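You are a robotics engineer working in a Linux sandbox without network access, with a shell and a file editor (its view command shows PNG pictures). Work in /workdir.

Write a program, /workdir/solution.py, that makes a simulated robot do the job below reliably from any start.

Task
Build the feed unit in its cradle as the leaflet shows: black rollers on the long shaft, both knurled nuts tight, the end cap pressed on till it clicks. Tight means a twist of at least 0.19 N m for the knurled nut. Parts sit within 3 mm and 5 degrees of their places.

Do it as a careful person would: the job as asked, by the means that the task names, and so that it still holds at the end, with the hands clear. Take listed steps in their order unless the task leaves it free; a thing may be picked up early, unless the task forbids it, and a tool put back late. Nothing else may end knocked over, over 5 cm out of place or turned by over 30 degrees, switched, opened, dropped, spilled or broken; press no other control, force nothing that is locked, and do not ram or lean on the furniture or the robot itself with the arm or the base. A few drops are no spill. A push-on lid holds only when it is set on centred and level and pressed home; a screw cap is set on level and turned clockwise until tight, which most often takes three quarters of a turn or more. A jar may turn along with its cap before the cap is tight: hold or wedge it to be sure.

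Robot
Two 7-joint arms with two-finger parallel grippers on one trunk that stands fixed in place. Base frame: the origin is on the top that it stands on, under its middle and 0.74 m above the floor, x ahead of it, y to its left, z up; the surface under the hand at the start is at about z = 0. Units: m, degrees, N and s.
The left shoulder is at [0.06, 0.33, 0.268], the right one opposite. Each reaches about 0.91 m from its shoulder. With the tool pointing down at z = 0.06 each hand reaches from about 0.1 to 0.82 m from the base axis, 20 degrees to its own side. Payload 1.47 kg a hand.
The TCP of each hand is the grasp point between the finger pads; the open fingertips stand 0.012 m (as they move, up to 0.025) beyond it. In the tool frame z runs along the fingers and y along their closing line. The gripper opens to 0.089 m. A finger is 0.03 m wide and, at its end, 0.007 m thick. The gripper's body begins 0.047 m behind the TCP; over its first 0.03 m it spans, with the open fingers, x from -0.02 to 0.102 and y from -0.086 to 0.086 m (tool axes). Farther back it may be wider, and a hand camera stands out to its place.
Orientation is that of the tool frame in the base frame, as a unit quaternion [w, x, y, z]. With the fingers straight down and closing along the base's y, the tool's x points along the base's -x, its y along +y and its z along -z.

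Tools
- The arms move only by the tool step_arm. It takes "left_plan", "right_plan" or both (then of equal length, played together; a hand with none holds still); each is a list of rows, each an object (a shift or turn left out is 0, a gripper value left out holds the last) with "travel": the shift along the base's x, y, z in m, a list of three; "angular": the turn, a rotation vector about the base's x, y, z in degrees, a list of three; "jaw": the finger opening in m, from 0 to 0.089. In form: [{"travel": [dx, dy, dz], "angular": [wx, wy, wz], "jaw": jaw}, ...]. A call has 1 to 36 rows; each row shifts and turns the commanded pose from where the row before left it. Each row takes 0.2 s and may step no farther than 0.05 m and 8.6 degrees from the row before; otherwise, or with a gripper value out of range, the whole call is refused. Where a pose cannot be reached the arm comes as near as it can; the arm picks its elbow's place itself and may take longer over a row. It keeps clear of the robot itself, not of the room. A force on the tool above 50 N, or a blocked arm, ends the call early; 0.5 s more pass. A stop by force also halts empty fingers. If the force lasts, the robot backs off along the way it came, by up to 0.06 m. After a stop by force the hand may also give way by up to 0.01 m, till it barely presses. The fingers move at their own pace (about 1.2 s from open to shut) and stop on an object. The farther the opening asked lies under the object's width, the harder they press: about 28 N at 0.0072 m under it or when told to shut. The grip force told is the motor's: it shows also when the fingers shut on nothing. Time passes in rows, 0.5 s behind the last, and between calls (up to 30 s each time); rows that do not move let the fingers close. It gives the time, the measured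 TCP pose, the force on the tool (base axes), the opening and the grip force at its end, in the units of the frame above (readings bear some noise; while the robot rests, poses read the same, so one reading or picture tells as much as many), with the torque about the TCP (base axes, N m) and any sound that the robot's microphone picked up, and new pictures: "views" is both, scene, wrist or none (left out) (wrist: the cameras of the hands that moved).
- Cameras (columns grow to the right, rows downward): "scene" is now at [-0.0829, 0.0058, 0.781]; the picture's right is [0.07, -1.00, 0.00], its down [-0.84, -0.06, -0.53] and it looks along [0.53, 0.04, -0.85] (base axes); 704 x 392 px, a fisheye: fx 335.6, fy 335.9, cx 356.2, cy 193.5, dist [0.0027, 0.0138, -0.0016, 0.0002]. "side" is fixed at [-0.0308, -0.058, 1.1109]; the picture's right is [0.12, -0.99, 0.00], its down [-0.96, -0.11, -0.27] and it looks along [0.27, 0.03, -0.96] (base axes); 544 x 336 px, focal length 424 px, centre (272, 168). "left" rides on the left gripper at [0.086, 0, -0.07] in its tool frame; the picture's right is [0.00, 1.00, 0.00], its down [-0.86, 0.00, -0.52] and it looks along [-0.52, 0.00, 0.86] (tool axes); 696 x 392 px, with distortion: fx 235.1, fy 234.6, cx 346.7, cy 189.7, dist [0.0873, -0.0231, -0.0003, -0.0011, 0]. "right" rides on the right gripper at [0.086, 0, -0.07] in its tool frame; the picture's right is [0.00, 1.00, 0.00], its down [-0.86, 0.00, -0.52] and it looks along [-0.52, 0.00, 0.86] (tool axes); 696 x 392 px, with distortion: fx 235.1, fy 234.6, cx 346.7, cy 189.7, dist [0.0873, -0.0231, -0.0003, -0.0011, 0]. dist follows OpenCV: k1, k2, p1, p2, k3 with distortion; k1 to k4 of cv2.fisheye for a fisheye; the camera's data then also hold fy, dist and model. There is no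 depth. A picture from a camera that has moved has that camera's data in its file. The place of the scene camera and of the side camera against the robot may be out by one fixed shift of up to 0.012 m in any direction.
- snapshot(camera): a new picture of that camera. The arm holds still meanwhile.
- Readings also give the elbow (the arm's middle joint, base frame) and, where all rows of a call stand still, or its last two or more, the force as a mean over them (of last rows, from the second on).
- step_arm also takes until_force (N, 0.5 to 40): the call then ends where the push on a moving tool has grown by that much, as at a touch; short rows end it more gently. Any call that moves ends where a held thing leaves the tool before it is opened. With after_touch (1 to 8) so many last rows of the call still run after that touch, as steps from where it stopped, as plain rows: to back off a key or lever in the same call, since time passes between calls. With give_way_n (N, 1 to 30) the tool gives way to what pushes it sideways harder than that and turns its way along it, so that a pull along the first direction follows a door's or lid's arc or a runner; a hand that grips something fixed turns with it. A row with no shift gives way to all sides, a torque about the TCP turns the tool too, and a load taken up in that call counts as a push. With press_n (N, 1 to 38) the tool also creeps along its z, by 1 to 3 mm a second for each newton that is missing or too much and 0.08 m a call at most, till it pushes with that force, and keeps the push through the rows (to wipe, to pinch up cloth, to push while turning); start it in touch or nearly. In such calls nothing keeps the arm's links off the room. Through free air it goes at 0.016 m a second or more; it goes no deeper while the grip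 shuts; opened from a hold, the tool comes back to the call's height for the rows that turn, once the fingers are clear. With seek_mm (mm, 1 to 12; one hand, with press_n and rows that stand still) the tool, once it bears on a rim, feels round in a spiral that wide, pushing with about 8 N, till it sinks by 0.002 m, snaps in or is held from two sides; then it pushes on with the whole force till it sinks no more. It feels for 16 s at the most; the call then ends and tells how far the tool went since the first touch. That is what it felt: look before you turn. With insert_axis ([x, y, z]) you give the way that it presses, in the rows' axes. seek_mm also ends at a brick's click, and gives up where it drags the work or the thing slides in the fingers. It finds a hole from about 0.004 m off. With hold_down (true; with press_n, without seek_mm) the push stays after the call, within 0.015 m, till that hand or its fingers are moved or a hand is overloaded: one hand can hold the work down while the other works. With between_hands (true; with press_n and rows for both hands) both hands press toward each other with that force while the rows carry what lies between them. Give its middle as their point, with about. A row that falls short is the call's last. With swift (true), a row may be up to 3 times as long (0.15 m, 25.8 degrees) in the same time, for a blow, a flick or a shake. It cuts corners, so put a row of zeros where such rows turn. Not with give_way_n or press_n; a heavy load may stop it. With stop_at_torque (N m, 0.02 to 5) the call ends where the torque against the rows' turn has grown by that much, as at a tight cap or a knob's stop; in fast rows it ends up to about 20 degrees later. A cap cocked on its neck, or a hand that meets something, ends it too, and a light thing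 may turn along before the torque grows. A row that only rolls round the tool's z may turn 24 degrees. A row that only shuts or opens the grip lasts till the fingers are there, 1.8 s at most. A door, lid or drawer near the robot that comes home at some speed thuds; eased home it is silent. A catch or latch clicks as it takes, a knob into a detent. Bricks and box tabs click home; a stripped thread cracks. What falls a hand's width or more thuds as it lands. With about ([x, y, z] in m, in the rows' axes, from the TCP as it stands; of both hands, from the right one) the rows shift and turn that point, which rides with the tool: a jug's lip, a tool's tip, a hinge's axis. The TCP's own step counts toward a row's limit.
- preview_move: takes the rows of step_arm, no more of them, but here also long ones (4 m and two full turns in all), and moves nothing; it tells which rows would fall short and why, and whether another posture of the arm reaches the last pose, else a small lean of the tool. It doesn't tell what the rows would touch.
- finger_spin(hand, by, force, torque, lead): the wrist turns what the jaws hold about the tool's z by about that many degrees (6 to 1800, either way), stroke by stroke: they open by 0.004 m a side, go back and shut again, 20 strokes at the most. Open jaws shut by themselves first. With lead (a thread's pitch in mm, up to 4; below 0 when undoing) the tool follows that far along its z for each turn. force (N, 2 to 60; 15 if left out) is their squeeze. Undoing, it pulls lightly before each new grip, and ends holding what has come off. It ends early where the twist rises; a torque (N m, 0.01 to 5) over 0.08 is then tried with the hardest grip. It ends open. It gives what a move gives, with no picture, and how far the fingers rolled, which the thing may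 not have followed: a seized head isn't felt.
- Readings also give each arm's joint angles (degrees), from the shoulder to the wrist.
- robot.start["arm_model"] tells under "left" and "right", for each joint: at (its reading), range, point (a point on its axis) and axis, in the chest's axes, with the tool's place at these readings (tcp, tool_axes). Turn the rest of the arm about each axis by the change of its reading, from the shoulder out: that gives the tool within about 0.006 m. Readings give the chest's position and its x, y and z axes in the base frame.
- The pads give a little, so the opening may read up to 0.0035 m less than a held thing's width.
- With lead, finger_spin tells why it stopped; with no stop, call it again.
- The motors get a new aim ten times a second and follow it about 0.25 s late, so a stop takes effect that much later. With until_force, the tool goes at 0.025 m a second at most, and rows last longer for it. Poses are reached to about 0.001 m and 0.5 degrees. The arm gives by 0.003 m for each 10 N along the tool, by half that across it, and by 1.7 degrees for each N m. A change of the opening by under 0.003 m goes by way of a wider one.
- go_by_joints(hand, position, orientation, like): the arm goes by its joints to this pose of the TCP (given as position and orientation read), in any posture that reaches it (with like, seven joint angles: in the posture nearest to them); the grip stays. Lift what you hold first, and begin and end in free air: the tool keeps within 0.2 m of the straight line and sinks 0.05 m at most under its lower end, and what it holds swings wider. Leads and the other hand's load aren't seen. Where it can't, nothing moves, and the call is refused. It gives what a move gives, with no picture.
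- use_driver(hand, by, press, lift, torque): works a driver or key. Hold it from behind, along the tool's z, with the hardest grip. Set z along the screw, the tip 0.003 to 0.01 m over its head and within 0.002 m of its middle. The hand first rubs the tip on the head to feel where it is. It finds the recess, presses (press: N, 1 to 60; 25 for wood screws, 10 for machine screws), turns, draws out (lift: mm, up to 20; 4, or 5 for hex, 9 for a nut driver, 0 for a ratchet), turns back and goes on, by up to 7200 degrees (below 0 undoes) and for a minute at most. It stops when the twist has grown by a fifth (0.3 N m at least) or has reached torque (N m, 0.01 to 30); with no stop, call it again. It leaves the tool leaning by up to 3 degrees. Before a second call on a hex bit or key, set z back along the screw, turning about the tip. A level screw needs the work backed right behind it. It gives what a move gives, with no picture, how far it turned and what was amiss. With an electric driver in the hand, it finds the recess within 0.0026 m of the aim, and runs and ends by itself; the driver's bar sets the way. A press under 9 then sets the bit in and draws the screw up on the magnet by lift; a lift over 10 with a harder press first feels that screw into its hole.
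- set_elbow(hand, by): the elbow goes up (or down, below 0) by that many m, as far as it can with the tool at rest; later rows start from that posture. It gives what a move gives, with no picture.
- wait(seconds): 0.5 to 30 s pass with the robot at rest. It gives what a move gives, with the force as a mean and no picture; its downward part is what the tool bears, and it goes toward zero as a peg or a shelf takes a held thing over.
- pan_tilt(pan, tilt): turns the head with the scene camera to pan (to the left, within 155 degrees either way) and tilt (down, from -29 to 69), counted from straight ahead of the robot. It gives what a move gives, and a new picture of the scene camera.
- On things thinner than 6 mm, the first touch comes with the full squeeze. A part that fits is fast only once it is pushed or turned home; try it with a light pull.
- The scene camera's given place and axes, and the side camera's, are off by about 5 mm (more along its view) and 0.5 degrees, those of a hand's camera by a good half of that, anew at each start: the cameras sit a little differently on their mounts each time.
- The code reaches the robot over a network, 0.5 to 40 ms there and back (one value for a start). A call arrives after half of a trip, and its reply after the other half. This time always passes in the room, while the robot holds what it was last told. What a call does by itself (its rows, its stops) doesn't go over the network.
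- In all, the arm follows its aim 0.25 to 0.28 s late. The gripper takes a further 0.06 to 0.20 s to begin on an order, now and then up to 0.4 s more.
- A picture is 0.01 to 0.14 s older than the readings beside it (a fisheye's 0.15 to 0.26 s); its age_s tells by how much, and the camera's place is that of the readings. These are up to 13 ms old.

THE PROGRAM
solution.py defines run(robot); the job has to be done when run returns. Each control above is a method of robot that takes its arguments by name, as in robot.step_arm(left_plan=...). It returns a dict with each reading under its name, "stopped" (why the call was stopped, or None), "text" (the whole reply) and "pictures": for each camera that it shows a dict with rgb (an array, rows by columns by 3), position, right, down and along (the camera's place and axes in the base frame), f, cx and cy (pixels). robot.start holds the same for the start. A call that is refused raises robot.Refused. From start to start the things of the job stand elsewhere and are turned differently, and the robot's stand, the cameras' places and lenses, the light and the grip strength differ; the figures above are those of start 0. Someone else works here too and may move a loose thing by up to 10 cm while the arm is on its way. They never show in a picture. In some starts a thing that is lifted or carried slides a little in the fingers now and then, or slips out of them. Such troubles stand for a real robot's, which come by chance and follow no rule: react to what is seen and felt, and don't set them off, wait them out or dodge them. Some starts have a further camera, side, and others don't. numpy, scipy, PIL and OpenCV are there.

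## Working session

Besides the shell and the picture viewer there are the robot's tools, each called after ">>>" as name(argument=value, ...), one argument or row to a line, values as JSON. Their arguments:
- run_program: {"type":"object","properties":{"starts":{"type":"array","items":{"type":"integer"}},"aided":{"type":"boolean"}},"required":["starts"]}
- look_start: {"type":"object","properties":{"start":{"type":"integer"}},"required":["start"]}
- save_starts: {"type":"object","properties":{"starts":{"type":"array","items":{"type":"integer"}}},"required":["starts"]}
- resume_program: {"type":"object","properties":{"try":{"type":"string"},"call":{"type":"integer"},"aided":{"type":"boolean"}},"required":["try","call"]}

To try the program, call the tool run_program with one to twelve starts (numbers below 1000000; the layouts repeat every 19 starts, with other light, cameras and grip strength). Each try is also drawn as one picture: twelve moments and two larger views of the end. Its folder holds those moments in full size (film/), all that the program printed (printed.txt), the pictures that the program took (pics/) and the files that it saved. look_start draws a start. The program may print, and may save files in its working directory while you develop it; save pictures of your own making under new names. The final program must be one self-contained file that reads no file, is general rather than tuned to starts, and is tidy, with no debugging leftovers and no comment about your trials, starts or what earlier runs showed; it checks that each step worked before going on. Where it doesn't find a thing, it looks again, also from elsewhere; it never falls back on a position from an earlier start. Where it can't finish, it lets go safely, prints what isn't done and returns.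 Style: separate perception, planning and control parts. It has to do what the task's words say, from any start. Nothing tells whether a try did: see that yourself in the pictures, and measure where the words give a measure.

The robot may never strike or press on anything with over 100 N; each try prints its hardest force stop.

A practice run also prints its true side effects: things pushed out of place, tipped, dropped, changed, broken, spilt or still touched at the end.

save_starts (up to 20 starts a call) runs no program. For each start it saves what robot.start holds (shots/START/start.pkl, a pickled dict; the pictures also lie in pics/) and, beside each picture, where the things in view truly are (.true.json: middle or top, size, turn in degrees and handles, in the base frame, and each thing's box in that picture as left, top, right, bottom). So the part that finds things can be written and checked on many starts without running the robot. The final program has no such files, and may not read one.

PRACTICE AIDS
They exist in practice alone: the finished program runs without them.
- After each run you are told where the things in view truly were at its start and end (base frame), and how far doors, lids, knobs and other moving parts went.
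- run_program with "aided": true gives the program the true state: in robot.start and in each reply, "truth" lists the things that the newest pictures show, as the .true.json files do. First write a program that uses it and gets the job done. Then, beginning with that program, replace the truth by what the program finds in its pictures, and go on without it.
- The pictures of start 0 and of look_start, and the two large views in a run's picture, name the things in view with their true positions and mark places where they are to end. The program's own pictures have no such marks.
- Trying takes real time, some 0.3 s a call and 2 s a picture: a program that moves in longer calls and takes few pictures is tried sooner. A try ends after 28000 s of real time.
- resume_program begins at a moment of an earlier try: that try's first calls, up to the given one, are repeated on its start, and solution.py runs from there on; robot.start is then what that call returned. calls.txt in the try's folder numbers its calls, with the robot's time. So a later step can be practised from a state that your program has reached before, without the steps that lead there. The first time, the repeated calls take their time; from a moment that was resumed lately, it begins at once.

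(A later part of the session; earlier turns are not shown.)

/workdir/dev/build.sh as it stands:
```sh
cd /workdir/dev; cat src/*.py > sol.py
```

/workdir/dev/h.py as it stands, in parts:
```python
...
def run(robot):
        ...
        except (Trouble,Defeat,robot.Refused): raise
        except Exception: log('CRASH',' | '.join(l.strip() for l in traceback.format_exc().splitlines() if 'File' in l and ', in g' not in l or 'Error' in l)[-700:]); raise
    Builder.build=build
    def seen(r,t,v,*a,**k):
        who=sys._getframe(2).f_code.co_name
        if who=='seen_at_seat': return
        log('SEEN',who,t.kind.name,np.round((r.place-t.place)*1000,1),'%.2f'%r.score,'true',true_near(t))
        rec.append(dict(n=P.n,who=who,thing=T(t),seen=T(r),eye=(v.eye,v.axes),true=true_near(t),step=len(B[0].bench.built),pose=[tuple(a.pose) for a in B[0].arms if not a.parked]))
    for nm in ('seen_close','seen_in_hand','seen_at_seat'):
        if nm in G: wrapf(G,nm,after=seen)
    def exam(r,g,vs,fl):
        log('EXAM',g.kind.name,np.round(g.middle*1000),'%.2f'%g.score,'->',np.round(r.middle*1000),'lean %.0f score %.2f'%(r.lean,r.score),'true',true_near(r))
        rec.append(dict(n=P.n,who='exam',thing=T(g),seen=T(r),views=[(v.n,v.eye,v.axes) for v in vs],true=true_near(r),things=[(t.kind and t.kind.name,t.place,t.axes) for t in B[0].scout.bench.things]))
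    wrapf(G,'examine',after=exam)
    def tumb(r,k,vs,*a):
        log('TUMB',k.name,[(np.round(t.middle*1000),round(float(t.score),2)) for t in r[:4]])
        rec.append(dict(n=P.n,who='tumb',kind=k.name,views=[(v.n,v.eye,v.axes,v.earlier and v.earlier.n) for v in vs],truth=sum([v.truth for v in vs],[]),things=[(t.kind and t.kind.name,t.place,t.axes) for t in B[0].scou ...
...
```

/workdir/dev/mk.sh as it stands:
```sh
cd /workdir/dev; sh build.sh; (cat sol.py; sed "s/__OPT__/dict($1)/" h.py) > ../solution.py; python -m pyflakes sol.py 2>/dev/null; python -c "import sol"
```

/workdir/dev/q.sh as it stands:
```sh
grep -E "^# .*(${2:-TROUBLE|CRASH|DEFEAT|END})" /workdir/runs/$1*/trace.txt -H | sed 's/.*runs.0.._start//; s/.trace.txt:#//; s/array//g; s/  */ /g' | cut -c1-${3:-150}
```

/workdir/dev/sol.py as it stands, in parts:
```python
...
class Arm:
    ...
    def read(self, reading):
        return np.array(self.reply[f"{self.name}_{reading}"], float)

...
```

```bash
cd /workdir/dev; python - <<'E'
s=open('h.py').read()
s=s.replace("if who=='seen_at_seat': return","if who=='seen_at_seat': who='sees_in_unit'")
s=s.replace("('seen_close','seen_in_hand','seen_at_seat')","('seen_close',)")
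open('h.py','w').write(s)
E
cd /workdir; sh dev/q.sh 025 "DROP|TROUBLE|EXAM|TAKE|SURVEY" 170
```

```text
58 82 SURVEY [321.89 -25.01 0. ] 90.02 20 [([-1.45, 1.7 , 5.6 , -1.67, 3.69, -0.32]), ([0.39, 2.86, 2.44, 4.42, 0.36, 2.72])]
58 82 TAKE 0 white roller left aside cost 0.8 [ 273. -305. 0.] lean 0 tilt 8 8 roll 281 265 t 102.5
58 96 TAKE 0 spacer sleeve right aside cost 1.6 [ 183. -257. 0.] lean 0 tilt 24 24 roll 179 177 t 137.5
58 115 TAKE 0 knurled nut left aside cost 1.3 [101. 148. 0.] lean 0 tilt 15 15 roll 208 213 t 172.6
58 134 TROUBLE the knurled nut slipped out of the fingers
58 193 EXAM knurled nut [102. 148. 7.] 0.57 -> [101. 148. 7.] lean 5 score 0.41 true [ 0.4 -0.1 0.4 0. ]
58 193 TAKE 0 flanged bush left aside cost 1.3 [215. 304. 0.] lean 0 tilt -20 -20 roll 38 32 t 285.5
58 210 TAKE 0 flanged bush left aside cost 1.2 [210. 170. 0.] lean 0 tilt 8 8 roll 226 225 t 322.7
58 229 TAKE 0 flanged bush right aside cost 1.4 [64. 87. 0.] lean 0 tilt 15 15 roll 111 126 t 351.6
58 247 TAKE 0 knurled nut left aside cost 1.3 [101. 148. 0.] lean 0 tilt 15 15 roll 177 198 t 388.2
58 266 TAKE 0 lower frame left fit cost 1.1 [440. 33. 0.] lean 0 tilt 8 8 roll 130 143 t 424.0
59 83 SURVEY [322.16 -25.07 0. ] 90.03 20 [([ 0.49, -1. , 0.45, 3.2 , 0.03, -2.89]), ([ 2.63, 1.38, 6.77, -2.81, -0.38, -0.45])]
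59 83 TAKE 0 knurled nut left aside cost 1.2 [244. 322. 0.] lean 0 tilt 15 15 roll 223 228 t 102.1
59 97 TAKE 0 knurled nut left aside cost 1.0 [138. 132. 0.] lean 0 tilt 8 8 roll 218 218 t 140.3
59 109 TAKE 0 lower frame left fit cost 1.1 [484. 76. 0.] lean 0 tilt 0 0 roll 295 323 t 160.8
61 82 SURVEY [322.29 -25.13 0. ] 90.06 20 [([-0.27, 0.43, -6.87, 2.88, 0.49, 2.46]), ([-1.5 , 3.86, -2.04, 0.28, -4.19, -2.16])]
61 82 TAKE 0 spacer sleeve right aside cost 1.5 [ 188. -213. 0.] lean 0 tilt 15 15 roll 198 196 t 103.7
61 104 TAKE 0 white roller right aside cost 0.8 [ 181. -163. 0.] lean 0 tilt 8 8 roll 176 178 t 152.3
61 120 TAKE 0 flanged bush left aside cost 1.2 [246. 247. 0.] lean 0 tilt 8 8 roll 184 183 t 174.7
61 128 TROUBLE the flanged bush is no longer where it was
61 189 EXAM flanged bush [306. 237. 9.] 0.57 -> [305. 237. 9.] lean 1 score 0.56 true [ 0.7 -0.2 -0.3 0. ]
61 189 TAKE 0 flanged bush left aside cost 1.3 [152. 243. 0.] lean 0 tilt 24 24 roll 183 182 t 279.9
61 213 TAKE 0 belt pulley right aside cost 1.5 [ 83. -125. 0.] lean 0 tilt 8 8 roll 167 173 t 319.5
61 231 TAKE 0 lower frame right fit cost 1.1 [450. 68. 0.] lean 0 tilt 8 8 roll 48 41 t 355.8
68 81 SURVEY [322.22 -25.04 0. ] 90.07 20 [([-0.03, 0.59, 1.98, -4.96, 4.82, 0.7 ]), ([ 0.19, -1.06, 5.9 , -2.88, -3.66, 4.34])]
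68 81 TAKE 0 spacer sleeve left aside cost 1.6 [268. 11. 0.] lean 0 tilt 0 0 roll 228 220 t 99.5
68 95 TAKE 0 spacer sleeve left aside cost 1.1 [ 244. -201. 0.] lean 0 tilt 0 0 roll 270 266 t 136.2
68 108 TAKE 0 knurled nut left aside cost 1.1 [164. 141. 0.] lean 0 tilt 8 8 roll 241 252 t 155.8
68 121 TAKE 0 end cap right aside cost 1.4 [ 142. -219. 0.] lean 0 tilt 24 24 roll 186 185 t 176.6
68 138 TAKE 0 flanged bush left aside cost 1.3 [210. 200. 0.] lean 0 tilt 8 8 roll 201 261 t 209.9
68 157 TAKE 0 lower frame left fit cost 1.2 [456. 224. 0.] lean 0 tilt 0 0 roll 272 323 t 241.4
68 171 DROP lower frame 20 21
68 173 TROUBLE the lower frame slipped out of the fingers
70 82 SURVEY [322.86 -25.02 0. ] 89.97 20 [([-0.85, 1.22, 2.11, 1.19, -1.24, -1.78]), ([ 0.45, 0.6 , 4.05, -0.88, 3.5 , -1.15])]
70 82 TAKE 0 spacer sleeve right aside cost 1.4 [ 180. -172. 0.] lean 0 tilt 8 8 roll 177 182 t 102.1
70 91 TROUBLE the spacer sleeve is no longer where it was
70 141 TROUBLE the left hand did not get to [ 0.12 -0.11 0.15] (out of reach)
70 142 TROUBLE the left hand did not get to [ 0.12 -0.1 0.15] (out of reach)
70 163 EXAM spacer sleeve [ 106. -108. 6.] 0.56 -> [ 104. -108. 6.] lean 179 score 0.37 true [-0. 0.1 0. 0. ]
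70 163 TAKE 0 spacer sleeve right aside cost 1.3 [ 127. -171. 0.] lean 0 tilt 15 15 roll 203 202 t 237.1
70 175 TROUBLE the spacer sleeve slipped out of the fingers
70 234 EXAM spacer sleeve [ 153. -165. 6.] 0.57 -> [ 152. -165. 6.] lean 3 score 0.35 true [-0.2 0.6 0. 0. ]
70 234 TAKE 0 knurled nut left aside cost 1.2 [150. 219. 0.] lean 0 tilt 24 24 roll 221 222 t 339.1
70 248 TAKE 0 belt pulley left aside cost 1.1 [115. -15. 0.] lean 0 tilt 8 8 roll 240 241 t 362.2
70 261 TAKE 0 black roller right aside cost 1.0 [ 237. -261. 0.] lean 0 tilt -10 -10 roll 329 327 t 381.1
70 277 TAKE 0 flanged bush left aside cost 1.3 [ 76. 158. 0.] lean 0 tilt 15 15 roll 194 193 t 412.3
70 299 TAKE 0 spacer sleeve right aside cost 1.3 [ 104. -108. 0.] lean 0 tilt 0 0 roll 191 241 t 449.0
70 318 TAKE 0 spacer sleeve right aside cost 1.3 [ 152. -165. 0.] lean 0 tilt 15 15 roll 230 235 t 482.8
70 332 TAKE 0 lower frame right fit cost 1.1 [464. 78. 0.] lean 0 tilt 8 8 roll 237 221 t 503.6
71 82 SURVEY [321.81 -24.52 0. ] 90.07 20 [([-2.3 , -3.57, -0.29, 3.37, -0.03, 1.13]), ([ 0.23, 0.19, -5.16, -1.59, 0.86, -2.88])]
71 82 TAKE 0 knurled nut left aside cost 1.2 [211. 284. 0.] lean 0 tilt -20 -20 roll 326 324 t 101.8
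71 98 TROUBLE the knurled nut slipped out of the fingers
71 157 EXAM knurled nut [230. 295. 11.] 0.22 -> [228. 292. 14.] lean 90 score 0.28 true None
71 157 TAKE 0 black roller right aside cost 1.0 [ 166. -213. 0.] lean 0 tilt 15 15 roll 192 188 t 237.9
71 171 TAKE 0 spacer sleeve right aside cost 1.2 [ 256. -241. 0.] lean 0 tilt 8 8 roll 196 195 t 261.9
71 186 TAKE 0 flanged bush left aside cost 1.3 [109. 172. 0.] lean 0 tilt 15 15 roll 202 212 t 282.1
71 202 TAKE 0 knurled nut left aside cost 1.5 [222. 289. 13.] lean 90 tilt 15 -58 roll 223 225 t 310.9
71 238 EXAM knurled nut [422. -24. 9.] 0.40 -> [419. -24. 7.] lean 1 score 0.39 true None
71 238 TAKE 0 lower frame left fit cost 1.1 [475. 194. 0.] lean 0 tilt 8 8 roll 299 324 t 379.7
71 253 DROP lower frame 13 17
71 255 TROUBLE the lower frame slipped out of the fingers
74 82 SURVEY [322.15 -25.35 0. ] 90.00 20 [([-1.44, 2.03, 1.77, -0.68, 4.86, 2.72]), ([ 0.87, -0.92, -0.11, 1.06, 0.16, -2.32])]
74 82 TAKE 0 black roller right aside cost 1.0 [ 204. -248. 0.] lean 0 tilt 15 15 roll 180 177 t 102.5
74 97 TAKE 0 spacer sleeve right aside cost 1.2 [ 194. -164. 0.] lean 0 tilt 8 8 roll 169 170 t 149.0
74 112 TAKE 0 spacer sleeve right aside cost 1.2 [ 269. -316. 0.] lean 0 tilt 8 8 roll 145 145 t 171.9
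74 124 TAKE 0 knurled nut right aside cost 1.2 [ 383. -100. 0.] lean 0 tilt 0 0 roll 145 68 t 191.6
74 137 TAKE 0 belt pulley right aside cost 1.0 [ 136. -116. 0.] lean 0 tilt 0 0 roll 140 147 t 211.5
74 151 TAKE 0 lower frame right fit cost 1.1 [473. 70. 0.] lean 0 tilt 8 8 roll 44 41 t 234.0
79 65 SURVEY [ 322.14 -325.32 0. ] 90.00 20 [([-2.66, 1.69, -2.16, -0.46, 5.38, -6.94]), ([ 0.32, 0.85, -1.2 , 0.93, 1.67, 0.83])]
79 65 TAKE 0 black roller right aside cost 0.9 [ 162. -508. 0.] lean 0 tilt 8 8 roll 180 183 t 84.3
79 80 TAKE 0 end cap right aside cost 0.9 [ 395. -298. 0.] lean 0 tilt 0 0 roll 164 156 t 120.1
79 98 TAKE 0 knurled nut right aside cost 1.4 [ 187. -224. 0.] lean 0 tilt 15 15 roll 180 175 t 144.2
79 113 TAKE 0 spacer sleeve right aside cost 1.2 [ 257. -250. 0.] lean 0 tilt 8 8 roll 167 162 t 166.4
79 128 TAKE 0 lower frame right aside cost 2.5 [ 191. -343. 0.] lean 0 tilt -20 -20 roll 38 124 t 188.6
79 147 TAKE 0 lower frame right fit cost 1.1 [484. -64. 0.] lean 0 tilt 8 8 roll 218 269 t 248.6
81 72 SURVEY [ 322.45 -324.82 0. ] 90.02 20 [([-2.99, 1.3 , 0.23, -6.66, -0.85, -3.59]), ([ 0.8 , -0.07, 0.25, -1.44, -1.9 , -1.41])]
81 72 TAKE 0 spacer sleeve right aside cost 1.4 [ 198. -435. 0.] lean 0 tilt 15 15 roll 188 189 t 102.8
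81 87 TAKE 0 spacer sleeve right aside cost 1.6 [ 225. -354. 0.] lean 0 tilt 15 15 roll 188 186 t 141.1
81 106 TAKE 0 knurled nut right aside cost 1.1 [ 232. -314. 0.] lean 0 tilt 15 15 roll 195 197 t 166.1
81 111 TROUBLE the knurled nut is no longer where it was
81 174 EXAM knurled nut [ 237. -398. 7.] 0.64 -> [ 237. -398. 7.] lean 3 score 0.39 true None
81 174 TAKE 0 black roller right aside cost 0.9 [ 148. -467. 0.] lean 0 tilt 15 15 roll 197 202 t 282.4
81 190 TAKE 0 flanged bush right aside cost 1.2 [ 186. -368. 0.] lean 0 tilt 24 24 roll 158 157 t 306.6
81 204 TAKE 0 knurled nut right aside cost 1.1 [ 237. -398. 0.] lean 0 tilt -10 -10 roll 30 71 t 330.6
81 221 TAKE 0 lower frame right fit cost 1.1 [ 465. -230. 0.] lean 0 tilt 8 8 roll 87 89 t 358.2
82 83 SURVEY [ 322.56 -125.37 0. ] 90.04 20 [([-0.37, 0.48, 4.89, -1.84, 2.08, -0.39]), ([ 2.15, 2.07, -0.85, 0.17, 3.57, 6.94])]
82 83 TAKE 0 spacer sleeve right aside cost 1.6 [ 138. -215. 0.] lean 0 tilt 24 24 roll 144 135 t 102.3
82 101 TAKE 0 end cap right aside cost 1.4 [ 142. -388. 0.] lean 0 tilt 32 32 roll 185 188 t 152.4
82 115 TAKE 0 white roller right aside cost 1.0 [ 212. -327. 0.] lean 0 tilt -20 -20 roll 329 286 t 173.3
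82 131 TAKE 0 lower frame right fit cost 1.2 [118. -99. 0.] lean 0 tilt 8 8 roll 84 52 t 197.9
91 84 SURVEY [272.46 -75.2 0. ] 90.06 20 [([-0.69, -0.38, -2.37, -0.83, -2.17, 1.96]), ([-2.31, 0.15, 2.43, -3.61, 0.58, 4.44])]
91 84 TAKE 0 white roller right aside cost 0.9 [ 272. -368. 0.] lean 0 tilt 8 8 roll 180 185 t 102.8
91 108 TAKE 0 white roller right aside cost 1.0 [ 218. -302. 0.] lean 0 tilt 15 15 roll 170 169 t 151.7
91 126 TAKE 0 belt pulley right aside cost 0.9 [343. -60. 0.] lean 0 tilt 0 0 roll 136 171 t 174.1
91 139 TAKE 0 black roller right aside cost 0.7 [ 175. -135. 0.] lean 0 tilt 0 0 roll 171 176 t 193.8
91 156 TAKE 0 spacer sleeve right aside cost 1.3 [ 85. -128. 0.] lean 0 tilt 8 8 roll 177 161 t 215.5
91 176 TAKE 0 spacer sleeve right aside cost 1.4 [ 213. -256. 0.] lean 0 tilt 15 15 roll 164 76 t 241.8
91 190 TAKE 0 spacer sleeve right aside cost 2.0 [ 37. -218. 0.] lean 0 tilt 32 32 roll 130 124 t 263.3
91 206 TAKE 0 lower frame right fit cost 4.9 [413. 154. 0.] lean 0 tilt -10 -10 roll 197 217 t 290.0
91 223 DROP lower frame 15 17
91 225 TROUBLE the lower frame slipped out of the fingers
94 83 SURVEY [ 321.61 -124.99 0. ] 90.05 20 [([-0.59, 0.11, -1.92, -0.77, -2.36, -4.52]), ([-0.89, -0.03, 2.51, 0.27, -0.85, -3.36])]
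94 83 TAKE 0 black roller right aside cost 0.9 [ 265. -416. 0.] lean 0 tilt 0 0 roll 173 172 t 104.0
94 100 TAKE 0 white roller right aside cost 1.1 [ 130. -408. 0.] lean 0 tilt 32 32 roll 188 188 t 149.7
94 117 TAKE 0 spacer sleeve right aside cost 1.3 [ 231. -266. 0.] lean 0 tilt 15 15 roll 139 123 t 176.4
94 131 TAKE 0 flanged bush right aside cost 1.1 [ 148. -131. 0.] lean 0 tilt 8 8 roll 124 126 t 197.3
94 148 TAKE 0 flanged bush right aside cost 1.1 [ 231. -186. 0.] lean 0 tilt 8 8 roll 120 121 t 221.0
94 161 TAKE 0 spacer sleeve right aside cost 1.3 [ 252. -316. 0.] lean 0 tilt 15 15 roll 216 216 t 241.6
94 179 TAKE 0 lower frame right fit cost 1.1 [475. -9. 0.] lean 0 tilt 8 8 roll 228 232 t 265.5
94 198 DROP lower frame 6 11
94 200 TROUBLE the lower frame slipped out of the fingers
```

```bash
cd /workdir/dev; sh mk.sh "drops=2,among=[0,0,2,3,4,5,8,12,13,15,17,18,19]"; cp -r src src_026
```

```text
(no output)
```

>>> run_program(
  starts=[58,59,61,68,70,71,74,79,81,82,91,94],
  aided=true,
)

```text
start 58: the program ran to its end; ended at 2614 s after 1545 calls; force stops 0; side effects: none; picture: runs/026_start58/film.png
truly, at the start (base frame, m): lower frame middle [0.44, 0.033, 0.054], turned 92.0 degrees; top plate middle [0.386, -0.282, 0.005], turned 80.0 degrees; flanged bush middle [0.429, 0.173, 0.009], turned 161.0 degrees; flanged bush middle [0.064, 0.087, 0.009], turned 61.0 degrees; flanged bush middle [0.214, 0.304, 0.009], turned 59.0 degrees; flanged bush middle [0.211, 0.17, 0.009], turned 57.0 degrees; long drive shaft middle [0.392, 0.274, 0.068], turned -90.0 degrees; short idler shaft middle [0.392, 0.226, 0.056], turned -90.0 degrees; spacer sleeve middle [0.259, -0.135, 0.006], turned 136.0 degrees; rubber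 roller middle [0.246, -0.191, 0.01], turned 85.0 degrees; rubber roller middle [0.56, -0.311, 0.01], turned -14.0 degrees; nylon roller middle [0.452, -0.12, 0.01], turned -43.0 degrees; nylon roller middle [0.273, -0.305, 0.01], turned 80.0 degrees; belt pulley middle [0.204, -0.128, 0.007], turned -4.0 degrees; knurled nut middle [0.101, 0.148, 0.007], turned 37.0 degrees; knurled nut middle [0.368, 0.132, 0.007], turned -54.0 degrees
truly, at the end (base frame, m): lower frame middle [0.322, -0.025, 0.062], turned 90.0 degrees; top plate middle [0.322, -0.025, 0.1], turned 90.0 degrees; flanged bush middle [0.322, -0.041, 0.019], turned 151.0 degrees; flanged bush middle [0.322, -0.009, 0.019], turned 18.0 degrees; flanged bush middle [0.322, -0.041, 0.104], turned -42.0 degrees; flanged bush middle [0.322, -0.01, 0.104], turned 67.0 degrees; long drive shaft middle [0.322, -0.009, 0.073], turned -131.0 degrees; short idler shaft middle [0.322, -0.041, 0.061], turned -130.0 degrees; rubber roller middle [0.322, -0.009, 0.05], turned 101.0 degrees; spacer sleeve middle [0.322, -0.041, 0.066], turned -87.0 degrees; rubber roller middle [0.322, -0.009, 0.082], turned 35.0 degrees; nylon roller middle [0.322, -0.041, 0.05], turned -12.0 degrees; spacer sleeve middle [0.322, -0.009, 0.034], turned -120.0 degrees; nylon roller middle [0.322, -0.041, 0.082], turned 115.0 degrees; belt pulley middle [0.204, -0.128, 0.007], turned -4.0 degrees; knurled nut middle [0.322, 0.035, 0.112], turned 45.0 degrees

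start 59: the program ran to its end; ended at 1671 s after 860 calls; force stops 0; side effects: none; picture: runs/026_start59/film.png
truly, at the start (base frame, m): lower frame middle [0.482, 0.076, 0.054], turned -96.0 degrees; top plate middle [0.48, -0.122, 0.005], turned -109.0 degrees; flanged bush middle [0.181, 0.087, 0.009], turned 83.0 degrees; flanged bush middle [0.583, 0.234, 0.009], turned 147.0 degrees; flanged bush middle [0.246, 0.068, 0.009], turned 102.0 degrees; flanged bush middle [0.422, 0.014, 0.009], turned 56.0 degrees; long drive shaft middle [0.392, 0.274, 0.068], turned -90.0 degrees; short idler shaft middle [0.392, 0.226, 0.056], turned -90.0 degrees; rubber roller middle [0.383, 0.089, 0.01], turned 157.0 degrees; spacer sleeve middle [0.344, -0.342, 0.006], turned -26.0 degrees; rubber roller middle [0.231, -0.048, 0.01], turned 179.0 degrees; spacer sleeve middle [0.327, -0.257, 0.006], turned 88.0 degrees; nylon roller middle [0.349, -0.164, 0.01], turned 146.0 degrees; spacer sleeve middle [0.475, -0.249, 0.006], turned -95.0 degrees; nylon roller middle [0.392, -0.055, 0.01], turned -141.0 degrees; belt pulley middle [0.546, -0.288, 0.007], turned 21.0 degrees
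truly, at the end (base frame, m): lower frame middle [0.322, -0.025, 0.062], turned -90.0 degrees; top plate middle [0.322, -0.024, 0.1], turned -90.0 degrees; flanged bush middle [0.322, -0.009, 0.104], turned 45.0 degrees; flanged bush middle [0.322, -0.04, 0.104], turned 127.0 degrees; flanged bush middle [0.322, -0.04, 0.019], turned 102.0 degrees; flanged bush middle [0.321, -0.01, 0.019], turned 45.0 degrees; long drive shaft middle [0.322, -0.01, 0.073], turned -130.0 degrees; short idler shaft middle [0.322, -0.04, 0.06], turned 164.0 degrees; spacer sleeve middle [0.322, -0.04, 0.066], turned -117.0 degrees; rubber roller middle [0.322, -0.01, 0.082], turned -172.0 degrees; spacer sleeve middle [0.321, -0.01, 0.034], turned 31.0 degrees; rubber roller middle [0.321, -0.01, 0.05], turned 166.0 degrees; spacer sleeve middle [0.322, -0.04, 0.034], turned 132.0 degrees; nylon roller middle [0.322, -0.04, 0.05], turned 171.0 degrees; spacer sleeve middle [0.321, -0.01, 0.066], turned 9.0 degrees; nylon roller middle [0.322, -0.04, 0.082], turned -73.0 degrees

start 61: the program ran to its end; ended at 1913 s after 963 calls; force stops 0; side effects: none; picture: runs/026_start61/film.png
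truly, at the start (base frame, m): lower frame middle [0.449, 0.068, 0.054], turned -87.0 degrees; top plate middle [0.463, -0.134, 0.005], turned -89.0 degrees; flanged bush middle [0.121, -0.022, 0.009], turned -171.0 degrees; flanged bush middle [0.263, -0.192, 0.009], turned 89.0 degrees; flanged bush middle [0.151, 0.244, 0.009], turned 9.0 degrees; flanged bush middle [0.246, 0.247, 0.009], turned 59.0 degrees; long drive shaft middle [0.392, 0.274, 0.068], turned -90.0 degrees; short idler shaft middle [0.392, 0.226, 0.056], turned -90.0 degrees; spacer sleeve middle [0.442, -0.28, 0.006], turned 159.0 degrees; rubber roller middle [0.393, -0.264, 0.01], turned 171.0 degrees; spacer sleeve middle [0.188, -0.213, 0.006], turned 115.0 degrees; rubber roller middle [0.143, -0.09, 0.01], turned -163.0 degrees; spacer sleeve middle [0.422, -0.323, 0.006], turned 40.0 degrees; nylon roller middle [0.301, -0.303, 0.01], turned -174.0 degrees; spacer sleeve middle [0.229, -0.128, 0.006], turned 75.0 degrees; nylon roller middle [0.181, -0.163, 0.01], turned -34.0 degrees
truly, at the end (base frame, m): lower frame middle [0.322, -0.025, 0.062], turned -90.0 degrees; top plate middle [0.322, -0.025, 0.1], turned -90.0 degrees; flanged bush middle [0.322, -0.01, 0.019], turned 164.0 degrees; flanged bush middle [0.322, -0.041, 0.019], turned 103.0 degrees; flanged bush middle [0.322, -0.01, 0.104], turned -19.0 degrees; flanged bush middle [0.322, -0.041, 0.104], turned 51.0 degrees; long drive shaft middle [0.322, -0.01, 0.073], turned -105.0 degrees; short idler shaft middle [0.322, -0.041, 0.061], turned -120.0 degrees; rubber roller middle [0.322, -0.01, 0.082], turned -149.0 degrees; spacer sleeve middle [0.322, -0.01, 0.034], turned 88.0 degrees; rubber roller middle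 [0.322, -0.01, 0.05], turned -148.0 degrees; spacer sleeve middle [0.322, -0.01, 0.066], turned 109.0 degrees; nylon roller middle [0.322, -0.041, 0.082], turned -134.0 degrees; nylon roller middle [0.322, -0.041, 0.05], turned -85.0 degrees; belt pulley middle [0.323, -0.01, 0.12], turned 72.0 degrees; knurled nut middle [0.322, 0.035, 0.112], turned -116.0 degrees

start 68: the program ran to its end; ended at 1637 s after 1036 calls; force stops 0; side effects: none; picture: runs/026_start68/film.png
truly, at the start (base frame, m): lower frame middle [0.456, 0.225, 0.054], turned -101.0 degrees; top plate middle [0.455, -0.048, 0.005], turned 96.0 degrees; flanged bush middle [0.21, 0.201, 0.009], turned -5.0 degrees; flanged bush middle [0.397, 0.115, 0.009], turned -32.0 degrees; flanged bush middle [0.183, -0.005, 0.009], turned -165.0 degrees; flanged bush middle [0.303, 0.27, 0.009], turned -92.0 degrees; long drive shaft middle [0.392, 0.274, 0.068], turned -90.0 degrees; short idler shaft middle [0.392, 0.226, 0.056], turned -90.0 degrees; spacer sleeve middle [0.226, 0.046, 0.006], turned -131.0 degrees; rubber roller middle [0.294, -0.275, 0.01], turned 179.0 degrees; spacer sleeve middle [0.346, 0.123, 0.006], turned 57.0 degrees; rubber roller middle [0.193, -0.133, 0.01], turned -5.0 degrees; spacer sleeve middle [0.243, -0.201, 0.006], turned -125.0 degrees; nylon roller middle [0.355, -0.162, 0.01], turned -55.0 degrees; spacer sleeve middle [0.268, 0.011, 0.006], turned 149.0 degrees; nylon roller middle [0.248, -0.087, 0.01], turned 12.0 degrees
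truly, at the end (base frame, m): lower frame middle [0.322, -0.025, 0.062], turned -90.0 degrees; top plate middle [0.455, -0.048, 0.005], turned 96.0 degrees; flanged bush middle [0.322, -0.01, 0.019], turned 45.0 degrees; flanged bush middle [0.397, 0.115, 0.009], turned -32.0 degrees; flanged bush middle [0.183, -0.005, 0.009], turned -165.0 degrees; flanged bush middle [0.322, -0.041, 0.019], turned -134.0 degrees; long drive shaft middle [0.322, -0.009, 0.073], turned -130.0 degrees; short idler shaft middle [0.322, -0.041, 0.061], turned -132.0 degrees; spacer sleeve middle [0.322, -0.009, 0.066], turned -132.0 degrees; rubber roller middle [0.322, -0.009, 0.082], turned -171.0 degrees; spacer sleeve middle [0.322, -0.04, 0.066], turned 12.0 degrees; rubber roller middle [0.323, -0.009, 0.05], turned 13.0 degrees; spacer sleeve middle [0.323, -0.009, 0.034], turned -112.0 degrees; nylon roller middle [0.323, -0.04, 0.05], turned -61.0 degrees; spacer sleeve middle [0.323, -0.04, 0.034], turned 171.0 degrees; nylon roller middle [0.063, -0.448, 0.015], turned -79.0 degrees

start 70: the program ran to its end; ended at 1735 s after 992 calls; force stops 0; side effects: none; picture: runs/026_start70/film.png
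truly, at the start (base frame, m): lower frame middle [0.462, 0.078, 0.054], turned -78.0 degrees; top plate middle [0.46, -0.114, 0.005], turned 71.0 degrees; flanged bush middle [0.43, 0.318, 0.009], turned 4.0 degrees; flanged bush middle [0.075, 0.158, 0.009], turned 8.0 degrees; flanged bush middle [0.23, -0.135, 0.009], turned 157.0 degrees; flanged bush middle [0.371, 0.065, 0.009], turned 157.0 degrees; long drive shaft middle [0.392, 0.274, 0.068], turned -90.0 degrees; short idler shaft middle [0.392, 0.226, 0.056], turned -90.0 degrees; rubber roller middle [0.422, -0.306, 0.01], turned -136.0 degrees; spacer sleeve middle [0.126, -0.171, 0.006], turned 123.0 degrees; rubber roller middle [0.236, -0.261, 0.01], turned 147.0 degrees; nylon roller middle [0.236, -0.033, 0.01], turned -64.0 degrees; spacer sleeve middle [0.179, -0.172, 0.006], turned 140.0 degrees; nylon roller middle [0.413, -0.241, 0.01], turned 57.0 degrees; belt pulley middle [0.114, -0.016, 0.007], turned -143.0 degrees; knurled nut middle [0.355, 0.118, 0.007], turned 85.0 degrees
truly, at the end (base frame, m): lower frame middle [0.322, -0.025, 0.062], turned -90.0 degrees; top plate middle [0.322, -0.025, 0.1], turned 90.0 degrees; flanged bush middle [0.322, -0.01, 0.104], turned -103.0 degrees; flanged bush middle [0.321, -0.04, 0.019], turned -36.0 degrees; flanged bush middle [0.322, -0.009, 0.019], turned 174.0 degrees; flanged bush middle [0.322, -0.04, 0.104], turned 75.0 degrees; long drive shaft middle [0.322, -0.009, 0.073], turned -172.0 degrees; short idler shaft middle [0.322, -0.04, 0.061], turned -100.0 degrees; spacer sleeve middle [0.322, -0.04, 0.066], turned 166.0 degrees; rubber roller middle [0.322, -0.009, 0.082], turned -86.0 degrees; spacer sleeve middle [0.322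, -0.04, 0.034], turned 95.0 degrees; rubber roller middle [0.322, -0.009, 0.05], turned 176.0 degrees; nylon roller middle [0.322, -0.04, 0.082], turned -32.0 degrees; spacer sleeve middle [0.322, -0.009, 0.034], turned 144.0 degrees; nylon roller middle [0.322, -0.04, 0.05], turned 78.0 degrees; belt pulley middle [0.322, -0.01, 0.12], turned -95.0 degrees

start 71: the program ran to its end; ended at 1131 s after 790 calls; force stops 0; side effects: none; picture: runs/026_start71/film.png
truly, at the start (base frame, m): lower frame middle [0.475, 0.194, 0.054], turned 101.0 degrees; top plate middle [0.374, -0.153, 0.005], turned 31.0 degrees; flanged bush middle [0.109, 0.172, 0.009], turned 153.0 degrees; flanged bush middle [0.342, 0.103, 0.009], turned -83.0 degrees; flanged bush middle [0.218, -0.026, 0.009], turned -80.0 degrees; flanged bush middle [0.537, 0.255, 0.009], turned -85.0 degrees; long drive shaft middle [0.392, 0.274, 0.068], turned -90.0 degrees; short idler shaft middle [0.392, 0.226, 0.056], turned -90.0 degrees; spacer sleeve middle [0.497, -0.249, 0.006], turned 139.0 degrees; rubber roller middle [0.167, -0.214, 0.01], turned -176.0 degrees; spacer sleeve middle [0.477, -0.189, 0.006], turned -128.0 degrees; rubber roller middle [0.165, 0.006, 0.01], turned -129.0 degrees; spacer sleeve middle [0.256, -0.241, 0.006], turned 22.0 degrees; nylon roller middle [0.386, -0.249, 0.01], turned 94.0 degrees; spacer sleeve middle [0.575, -0.317, 0.006], turned 26.0 degrees; nylon roller middle [0.462, 0.05, 0.01], turned -23.0 degrees
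truly, at the end (base frame, m): lower frame middle [0.322, -0.025, 0.062], turned 90.0 degrees; top plate middle [0.374, -0.153, 0.005], turned 31.0 degrees; flanged bush middle [0.322, -0.012, 0.025], turned 168.0 degrees; flanged bush middle [0.342, 0.103, 0.009], turned -83.0 degrees; flanged bush middle [0.218, -0.03, 0.009], turned -66.0 degrees; flanged bush middle [0.537, 0.256, 0.009], turned -95.0 degrees; long drive shaft middle [0.392, 0.274, 0.068], turned -90.0 degrees; short idler shaft middle [0.392, 0.226, 0.056], turned -90.0 degrees; spacer sleeve middle [0.497, -0.249, 0.006], turned 139.0 degrees; rubber roller middle [0.221, -0.126, 0.01], turned -176.0 degrees; spacer sleeve middle [0.477, -0.189, 0.006], turned -128.0 degrees; rubber roller middle [0.165, 0.006, 0.01], turned -129.0 degrees; spacer sleeve middle [0.322, -0.305, 0.006], turned 15.0 degrees; nylon roller middle [0.386, -0.249, 0.01], turned 94.0 degrees; spacer sleeve middle [0.575, -0.317, 0.006], turned 26.0 degrees; nylon roller middle [0.462, 0.05, 0.01], turned -23.0 degrees

start 74: the program ran to its end; ended at 1922 s after 1046 calls; force stops 0; side effects: none; picture: runs/026_start74/film.png
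truly, at the start (base frame, m): lower frame middle [0.472, 0.07, 0.054], turned -91.0 degrees; top plate middle [0.451, -0.112, 0.005], turned -92.0 degrees; flanged bush middle [0.378, 0.14, 0.009], turned -79.0 degrees; flanged bush middle [0.158, -0.047, 0.009], turned 95.0 degrees; flanged bush middle [0.405, 0.094, 0.009], turned 91.0 degrees; flanged bush middle [0.341, -0.204, 0.009], turned -132.0 degrees; long drive shaft middle [0.392, 0.274, 0.068], turned -90.0 degrees; short idler shaft middle [0.392, 0.226, 0.056], turned -90.0 degrees; spacer sleeve middle [0.233, -0.02, 0.006], turned 46.0 degrees; rubber roller middle [0.317, -0.26, 0.01], turned -174.0 degrees; spacer sleeve middle [0.269, -0.315, 0.006], turned 81.0 degrees; rubber roller middle [0.204, -0.247, 0.01], turned 102.0 degrees; spacer sleeve middle [0.194, -0.164, 0.006], turned 102.0 degrees; nylon roller middle [0.255, -0.165, 0.01], turned -132.0 degrees; spacer sleeve middle [0.476, -0.236, 0.006], turned -96.0 degrees; nylon roller middle [0.216, -0.09, 0.01], turned 86.0 degrees
truly, at the end (base frame, m): lower frame middle [0.322, -0.025, 0.062], turned -90.0 degrees; top plate middle [0.322, -0.025, 0.1], turned -90.0 degrees; flanged bush middle [0.322, -0.041, 0.019], turned -167.0 degrees; flanged bush middle [0.323, -0.009, 0.104], turned 74.0 degrees; flanged bush middle [0.322, -0.01, 0.019], turned 95.0 degrees; flanged bush middle [0.322, -0.041, 0.104], turned -112.0 degrees; long drive shaft middle [0.322, -0.009, 0.073], turned -129.0 degrees; short idler shaft middle [0.322, -0.041, 0.061], turned -130.0 degrees; spacer sleeve middle [0.322, -0.04, 0.066], turned 34.0 degrees; rubber roller middle [0.322, -0.01, 0.05], turned -144.0 degrees; spacer sleeve middle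 [0.322, -0.041, 0.034], turned 123.0 degrees; rubber roller middle [0.322, -0.01, 0.082], turned 111.0 degrees; spacer sleeve middle [0.322, -0.01, 0.034], turned 115.0 degrees; nylon roller middle [0.323, -0.04, 0.082], turned -122.0 degrees; spacer sleeve middle [0.322, -0.009, 0.066], turned -59.0 degrees; nylon roller middle [0.322, -0.041, 0.05], turned 81.0 degrees

start 79: the program ran to its end; ended at 2013 s after 1257 calls; force stops 0; side effects: none; picture: runs/026_start79/film.png
truly, at the start (base frame, m): lower frame middle [0.193, -0.342, 0.054], turned -78.0 degrees; top plate middle [0.399, -0.496, 0.005], turned 173.0 degrees; flanged bush middle [0.435, -0.327, 0.009], turned -124.0 degrees; flanged bush middle [0.305, -0.04, 0.009], turned -13.0 degrees; flanged bush middle [0.447, -0.232, 0.009], turned -114.0 degrees; flanged bush middle [0.443, -0.171, 0.009], turned 63.0 degrees; long drive shaft middle [0.392, -0.026, 0.068], turned -90.0 degrees; short idler shaft middle [0.392, -0.074, 0.056], turned -90.0 degrees; spacer sleeve middle [0.252, -0.581, 0.006], turned 40.0 degrees; rubber roller middle [0.162, -0.507, 0.01], turned -157.0 degrees; spacer sleeve middle [0.257, -0.249, 0.006], turned -99.0 degrees; rubber roller middle [0.27, -0.528, 0.01], turned 110.0 degrees; spacer sleeve middle [0.135, -0.615, 0.006], turned -127.0 degrees; nylon roller middle [0.466, -0.598, 0.01], turned -3.0 degrees; spacer sleeve middle [0.473, -0.423, 0.006], turned -145.0 degrees; nylon roller middle [0.407, -0.417, 0.01], turned 105.0 degrees
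truly, at the end (base frame, m): lower frame middle [0.322, -0.325, 0.062], turned 90.0 degrees; top plate middle [0.385, -0.408, 0.009], turned -99.0 degrees; flanged bush middle [0.436, -0.328, 0.009], turned -119.0 degrees; flanged bush middle [0.322, -0.341, 0.019], turned -50.0 degrees; flanged bush middle [0.472, -0.302, 0.009], turned -114.0 degrees; flanged bush middle [0.322, -0.31, 0.019], turned 45.0 degrees; long drive shaft middle [0.322, -0.31, 0.073], turned -131.0 degrees; short idler shaft middle [0.322, -0.341, 0.061], turned -131.0 degrees; spacer sleeve middle [0.321, -0.341, 0.066], turned 80.0 degrees; rubber roller middle [0.322, -0.31, 0.082], turned -87.0 degrees; spacer sleeve middle [0.322, -0.31, 0.066], turned -125.0 degrees; rubber roller middle [0.322, -0.31, 0.05], turned 160.0 degrees; spacer sleeve middle [0.322, -0.31, 0.034], turned -75.0 degrees; nylon roller middle [0.321, -0.34, 0.082], turned 37.0 degrees; spacer sleeve middle [0.321, -0.341, 0.034], turned -137.0 degrees; nylon roller middle [0.321, -0.34, 0.05], turned 118.0 degrees

start 81: the program ran to its end; ended at 1868 s after 1009 calls; force stops 0; side effects: none; picture: runs/026_start81/film.png
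truly, at the start (base frame, m): lower frame middle [0.464, -0.231, 0.054], turned -79.0 degrees; top plate middle [0.475, -0.435, 0.005], turned -84.0 degrees; flanged bush middle [0.414, -0.432, 0.009], turned -39.0 degrees; flanged bush middle [0.185, -0.367, 0.009], turned 49.0 degrees; flanged bush middle [0.357, -0.12, 0.009], turned -135.0 degrees; flanged bush middle [0.397, -0.324, 0.009], turned -42.0 degrees; long drive shaft middle [0.392, -0.026, 0.068], turned -90.0 degrees; short idler shaft middle [0.392, -0.074, 0.056], turned -90.0 degrees; spacer sleeve middle [0.343, -0.19, 0.006], turned 2.0 degrees; rubber roller middle [0.421, -0.607, 0.01], turned -29.0 degrees; spacer sleeve middle [0.245, -0.668, 0.006], turned 145.0 degrees; rubber roller middle [0.147, -0.467, 0.01], turned 110.0 degrees; spacer sleeve middle [0.225, -0.354, 0.006], turned 5.0 degrees; nylon roller middle [0.384, -0.553, 0.01], turned 9.0 degrees; spacer sleeve middle [0.197, -0.435, 0.006], turned -134.0 degrees; nylon roller middle [0.283, -0.473, 0.01], turned 138.0 degrees
truly, at the end (base frame, m): lower frame middle [0.322, -0.325, 0.062], turned -90.0 degrees; top plate middle [0.322, -0.325, 0.1], turned -91.0 degrees; flanged bush middle [0.322, -0.309, 0.019], turned -19.0 degrees; flanged bush middle [0.322, -0.341, 0.019], turned 54.0 degrees; flanged bush middle [0.323, -0.309, 0.104], turned -139.0 degrees; flanged bush middle [0.322, -0.34, 0.104], turned -175.0 degrees; long drive shaft middle [0.322, -0.309, 0.073], turned -132.0 degrees; short idler shaft middle [0.322, -0.34, 0.06], turned 105.0 degrees; spacer sleeve middle [0.322, -0.34, 0.066], turned -6.0 degrees; rubber roller middle [0.322, -0.309, 0.05], turned 11.0 degrees; spacer sleeve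 middle [0.322, -0.341, 0.034], turned -156.0 degrees; rubber roller middle [0.322, -0.309, 0.082], turned 145.0 degrees; spacer sleeve middle [0.322, -0.309, 0.066], turned 30.0 degrees; nylon roller middle [0.322, -0.34, 0.05], turned 38.0 degrees; spacer sleeve middle [0.322, -0.309, 0.034], turned -94.0 degrees; nylon roller middle [0.322, -0.34, 0.082], turned -171.0 degrees

start 82: the program ran to its end; ended at 1474 s after 795 calls; force stops 0; side effects: none; picture: runs/026_start82/film.png
truly, at the start (base frame, m): lower frame middle [0.119, -0.098, 0.054], turned 161.0 degrees; top plate middle [0.425, -0.313, 0.005], turned -116.0 degrees; flanged bush middle [0.341, 0.053, 0.009], turned 14.0 degrees; flanged bush middle [0.331, 0.134, 0.009], turned 118.0 degrees; flanged bush middle [0.234, -0.145, 0.009], turned -8.0 degrees; flanged bush middle [0.148, 0.111, 0.009], turned 92.0 degrees; long drive shaft middle [0.392, 0.174, 0.068], turned -90.0 degrees; short idler shaft middle [0.392, 0.126, 0.056], turned -90.0 degrees; spacer sleeve middle [0.407, -0.195, 0.006], turned -59.0 degrees; rubber roller middle [0.449, -0.068, 0.01], turned 12.0 degrees; spacer sleeve middle [0.511, -0.413, 0.006], turned -84.0 degrees; rubber roller middle [0.417, -0.143, 0.01], turned -122.0 degrees; spacer sleeve middle [0.137, -0.214, 0.006], turned -91.0 degrees; nylon roller middle [0.436, -0.012, 0.01], turned 43.0 degrees; spacer sleeve middle [0.361, -0.418, 0.006], turned -56.0 degrees; nylon roller middle [0.212, -0.327, 0.01], turned 61.0 degrees
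truly, at the end (base frame, m): lower frame middle [0.322, -0.125, 0.062], turned 90.0 degrees; top plate middle [0.322, -0.124, 0.1], turned -90.0 degrees; flanged bush middle [0.322, -0.14, 0.104], turned -67.0 degrees; flanged bush middle [0.322, -0.109, 0.104], turned 104.0 degrees; flanged bush middle [0.322, -0.14, 0.019], turned -15.0 degrees; flanged bush middle [0.322, -0.109, 0.019], turned 48.0 degrees; long drive shaft middle [0.322, -0.109, 0.073], turned -111.0 degrees; short idler shaft middle [0.322, -0.14, 0.061], turned -110.0 degrees; spacer sleeve middle [0.322, -0.109, 0.066], turned -39.0 degrees; rubber roller middle [0.322, -0.109, 0.082], turned 11.0 degrees; spacer sleeve middle [0.322, -0.109, 0.034], turned -40.0 degrees; rubber roller middle [0.322, -0.109, 0.05], turned -110.0 degrees; spacer sleeve middle [0.322, -0.14, 0.066], turned -135.0 degrees; nylon roller middle [0.322, -0.14, 0.05], turned 34.0 degrees; spacer sleeve middle [0.322, -0.14, 0.034], turned -3.0 degrees; nylon roller middle [0.322, -0.14, 0.082], turned 51.0 degrees

start 91: the program ran to its end; ended at 2734 s after 1426 calls; force stops 0; side effects: none; picture: runs/026_start91/film.png
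truly, at the start (base frame, m): lower frame middle [0.412, 0.154, 0.054], turned -108.0 degrees; top plate middle [0.402, -0.324, 0.005], turned -91.0 degrees; flanged bush middle [0.199, 0.019, 0.009], turned 18.0 degrees; flanged bush middle [0.122, 0.014, 0.009], turned 68.0 degrees; flanged bush middle [0.298, 0.288, 0.009], turned 126.0 degrees; flanged bush middle [0.378, 0.024, 0.009], turned 167.0 degrees; long drive shaft middle [0.342, 0.224, 0.068], turned -90.0 degrees; short idler shaft middle [0.342, 0.176, 0.056], turned -90.0 degrees; spacer sleeve middle [0.036, -0.217, 0.006], turned -45.0 degrees; rubber roller middle [0.327, -0.209, 0.01], turned 169.0 degrees; rubber roller middle [0.174, -0.134, 0.01], turned 151.0 degrees; nylon roller middle [0.217, -0.302, 0.01], turned 19.0 degrees; nylon roller middle [0.271, -0.367, 0.01], turned -129.0 degrees; belt pulley middle [0.343, -0.06, 0.007], turned 75.0 degrees; knurled nut middle [0.411, -0.024, 0.007], turned 153.0 degrees; knurled nut middle [0.403, -0.104, 0.007], turned -153.0 degrees
truly, at the end (base frame, m): lower frame middle [0.411, -0.056, 0.058], turned -87.0 degrees; top plate middle [0.402, -0.324, 0.005], turned -91.0 degrees; flanged bush middle [0.199, 0.019, 0.009], turned 18.0 degrees; flanged bush middle [0.122, 0.014, 0.009], turned 68.0 degrees; flanged bush middle [0.298, 0.288, 0.009], turned 126.0 degrees; flanged bush middle [0.392, 0.107, 0.009], turned -176.0 degrees; long drive shaft middle [0.342, 0.224, 0.068], turned -90.0 degrees; short idler shaft middle [0.154, 0.084, 0.005], turned 11.0 degrees; rubber roller middle [0.327, -0.209, 0.01], turned 169.0 degrees; spacer sleeve middle [0.313, -0.255, 0.006], turned 127.0 degrees; rubber roller middle [0.172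, -0.096, 0.01], turned 151.0 degrees; nylon roller middle [0.333, -0.297, 0.01], turned 129.0 degrees; spacer sleeve middle [0.162, -0.034, 0.006], turned 131.0 degrees; nylon roller middle [0.332, -0.356, 0.01], turned -119.0 degrees; belt pulley middle [0.392, -0.226, 0.007], turned 88.0 degrees; knurled nut middle [0.433, 0.206, 0.007], turned 163.0 degrees

start 94: the program ran to its end; ended at 1828 s after 1011 calls; force stops 0; side effects: none; picture: runs/026_start94/film.png
truly, at the start (base frame, m): lower frame middle [0.475, -0.009, 0.054], turned -94.0 degrees; top plate middle [0.468, -0.231, 0.005], turned -80.0 degrees; flanged bush middle [0.231, -0.186, 0.009], turned -81.0 degrees; flanged bush middle [0.418, -0.056, 0.009], turned -127.0 degrees; flanged bush middle [0.148, -0.13, 0.009], turned -23.0 degrees; flanged bush middle [0.362, 0.011, 0.009], turned 56.0 degrees; long drive shaft middle [0.392, 0.174, 0.068], turned -90.0 degrees; short idler shaft middle [0.392, 0.126, 0.056], turned -90.0 degrees; spacer sleeve middle [0.252, -0.316, 0.006], turned 152.0 degrees; rubber roller middle [0.265, -0.416, 0.01], turned -99.0 degrees; spacer sleeve middle [0.363, -0.473, 0.006], turned -68.0 degrees; rubber roller middle [0.389, -0.228, 0.01], turned -62.0 degrees; spacer sleeve middle [0.231, -0.266, 0.006], turned -81.0 degrees; spacer sleeve middle [0.296, -0.464, 0.006], turned 91.0 degrees; nylon roller middle [0.552, -0.42, 0.01], turned -95.0 degrees; belt pulley middle [0.375, -0.309, 0.007], turned 82.0 degrees
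truly, at the end (base frame, m): lower frame middle [0.322, -0.125, 0.062], turned -90.0 degrees; top plate middle [0.322, -0.124, 0.1], turned -90.0 degrees; flanged bush middle [0.322, -0.14, 0.019], turned -32.0 degrees; flanged bush middle [0.322, -0.109, 0.104], turned -135.0 degrees; flanged bush middle [0.322, -0.109, 0.019], turned -16.0 degrees; flanged bush middle [0.322, -0.14, 0.104], turned 125.0 degrees; long drive shaft middle [0.322, -0.109, 0.073], turned -120.0 degrees; short idler shaft middle [0.322, -0.14, 0.061], turned -120.0 degrees; spacer sleeve middle [0.322, -0.14, 0.066], turned -134.0 degrees; rubber roller middle [0.322, -0.109, 0.05], turned 37.0 degrees; spacer sleeve middle [0.322, -0.14, 0.034], turned -20.0 degrees; rubber roller middle [0.322, -0.109, 0.082], turned 12.0 degrees; spacer sleeve middle [0.322, -0.109, 0.066], turned -132.0 degrees; nylon roller middle [0.322, -0.14, 0.05], turned 82.0 degrees; spacer sleeve middle [0.322, -0.109, 0.034], turned 174.0 degrees; nylon roller middle [0.322, -0.14, 0.082], turned -55.0 degrees
```

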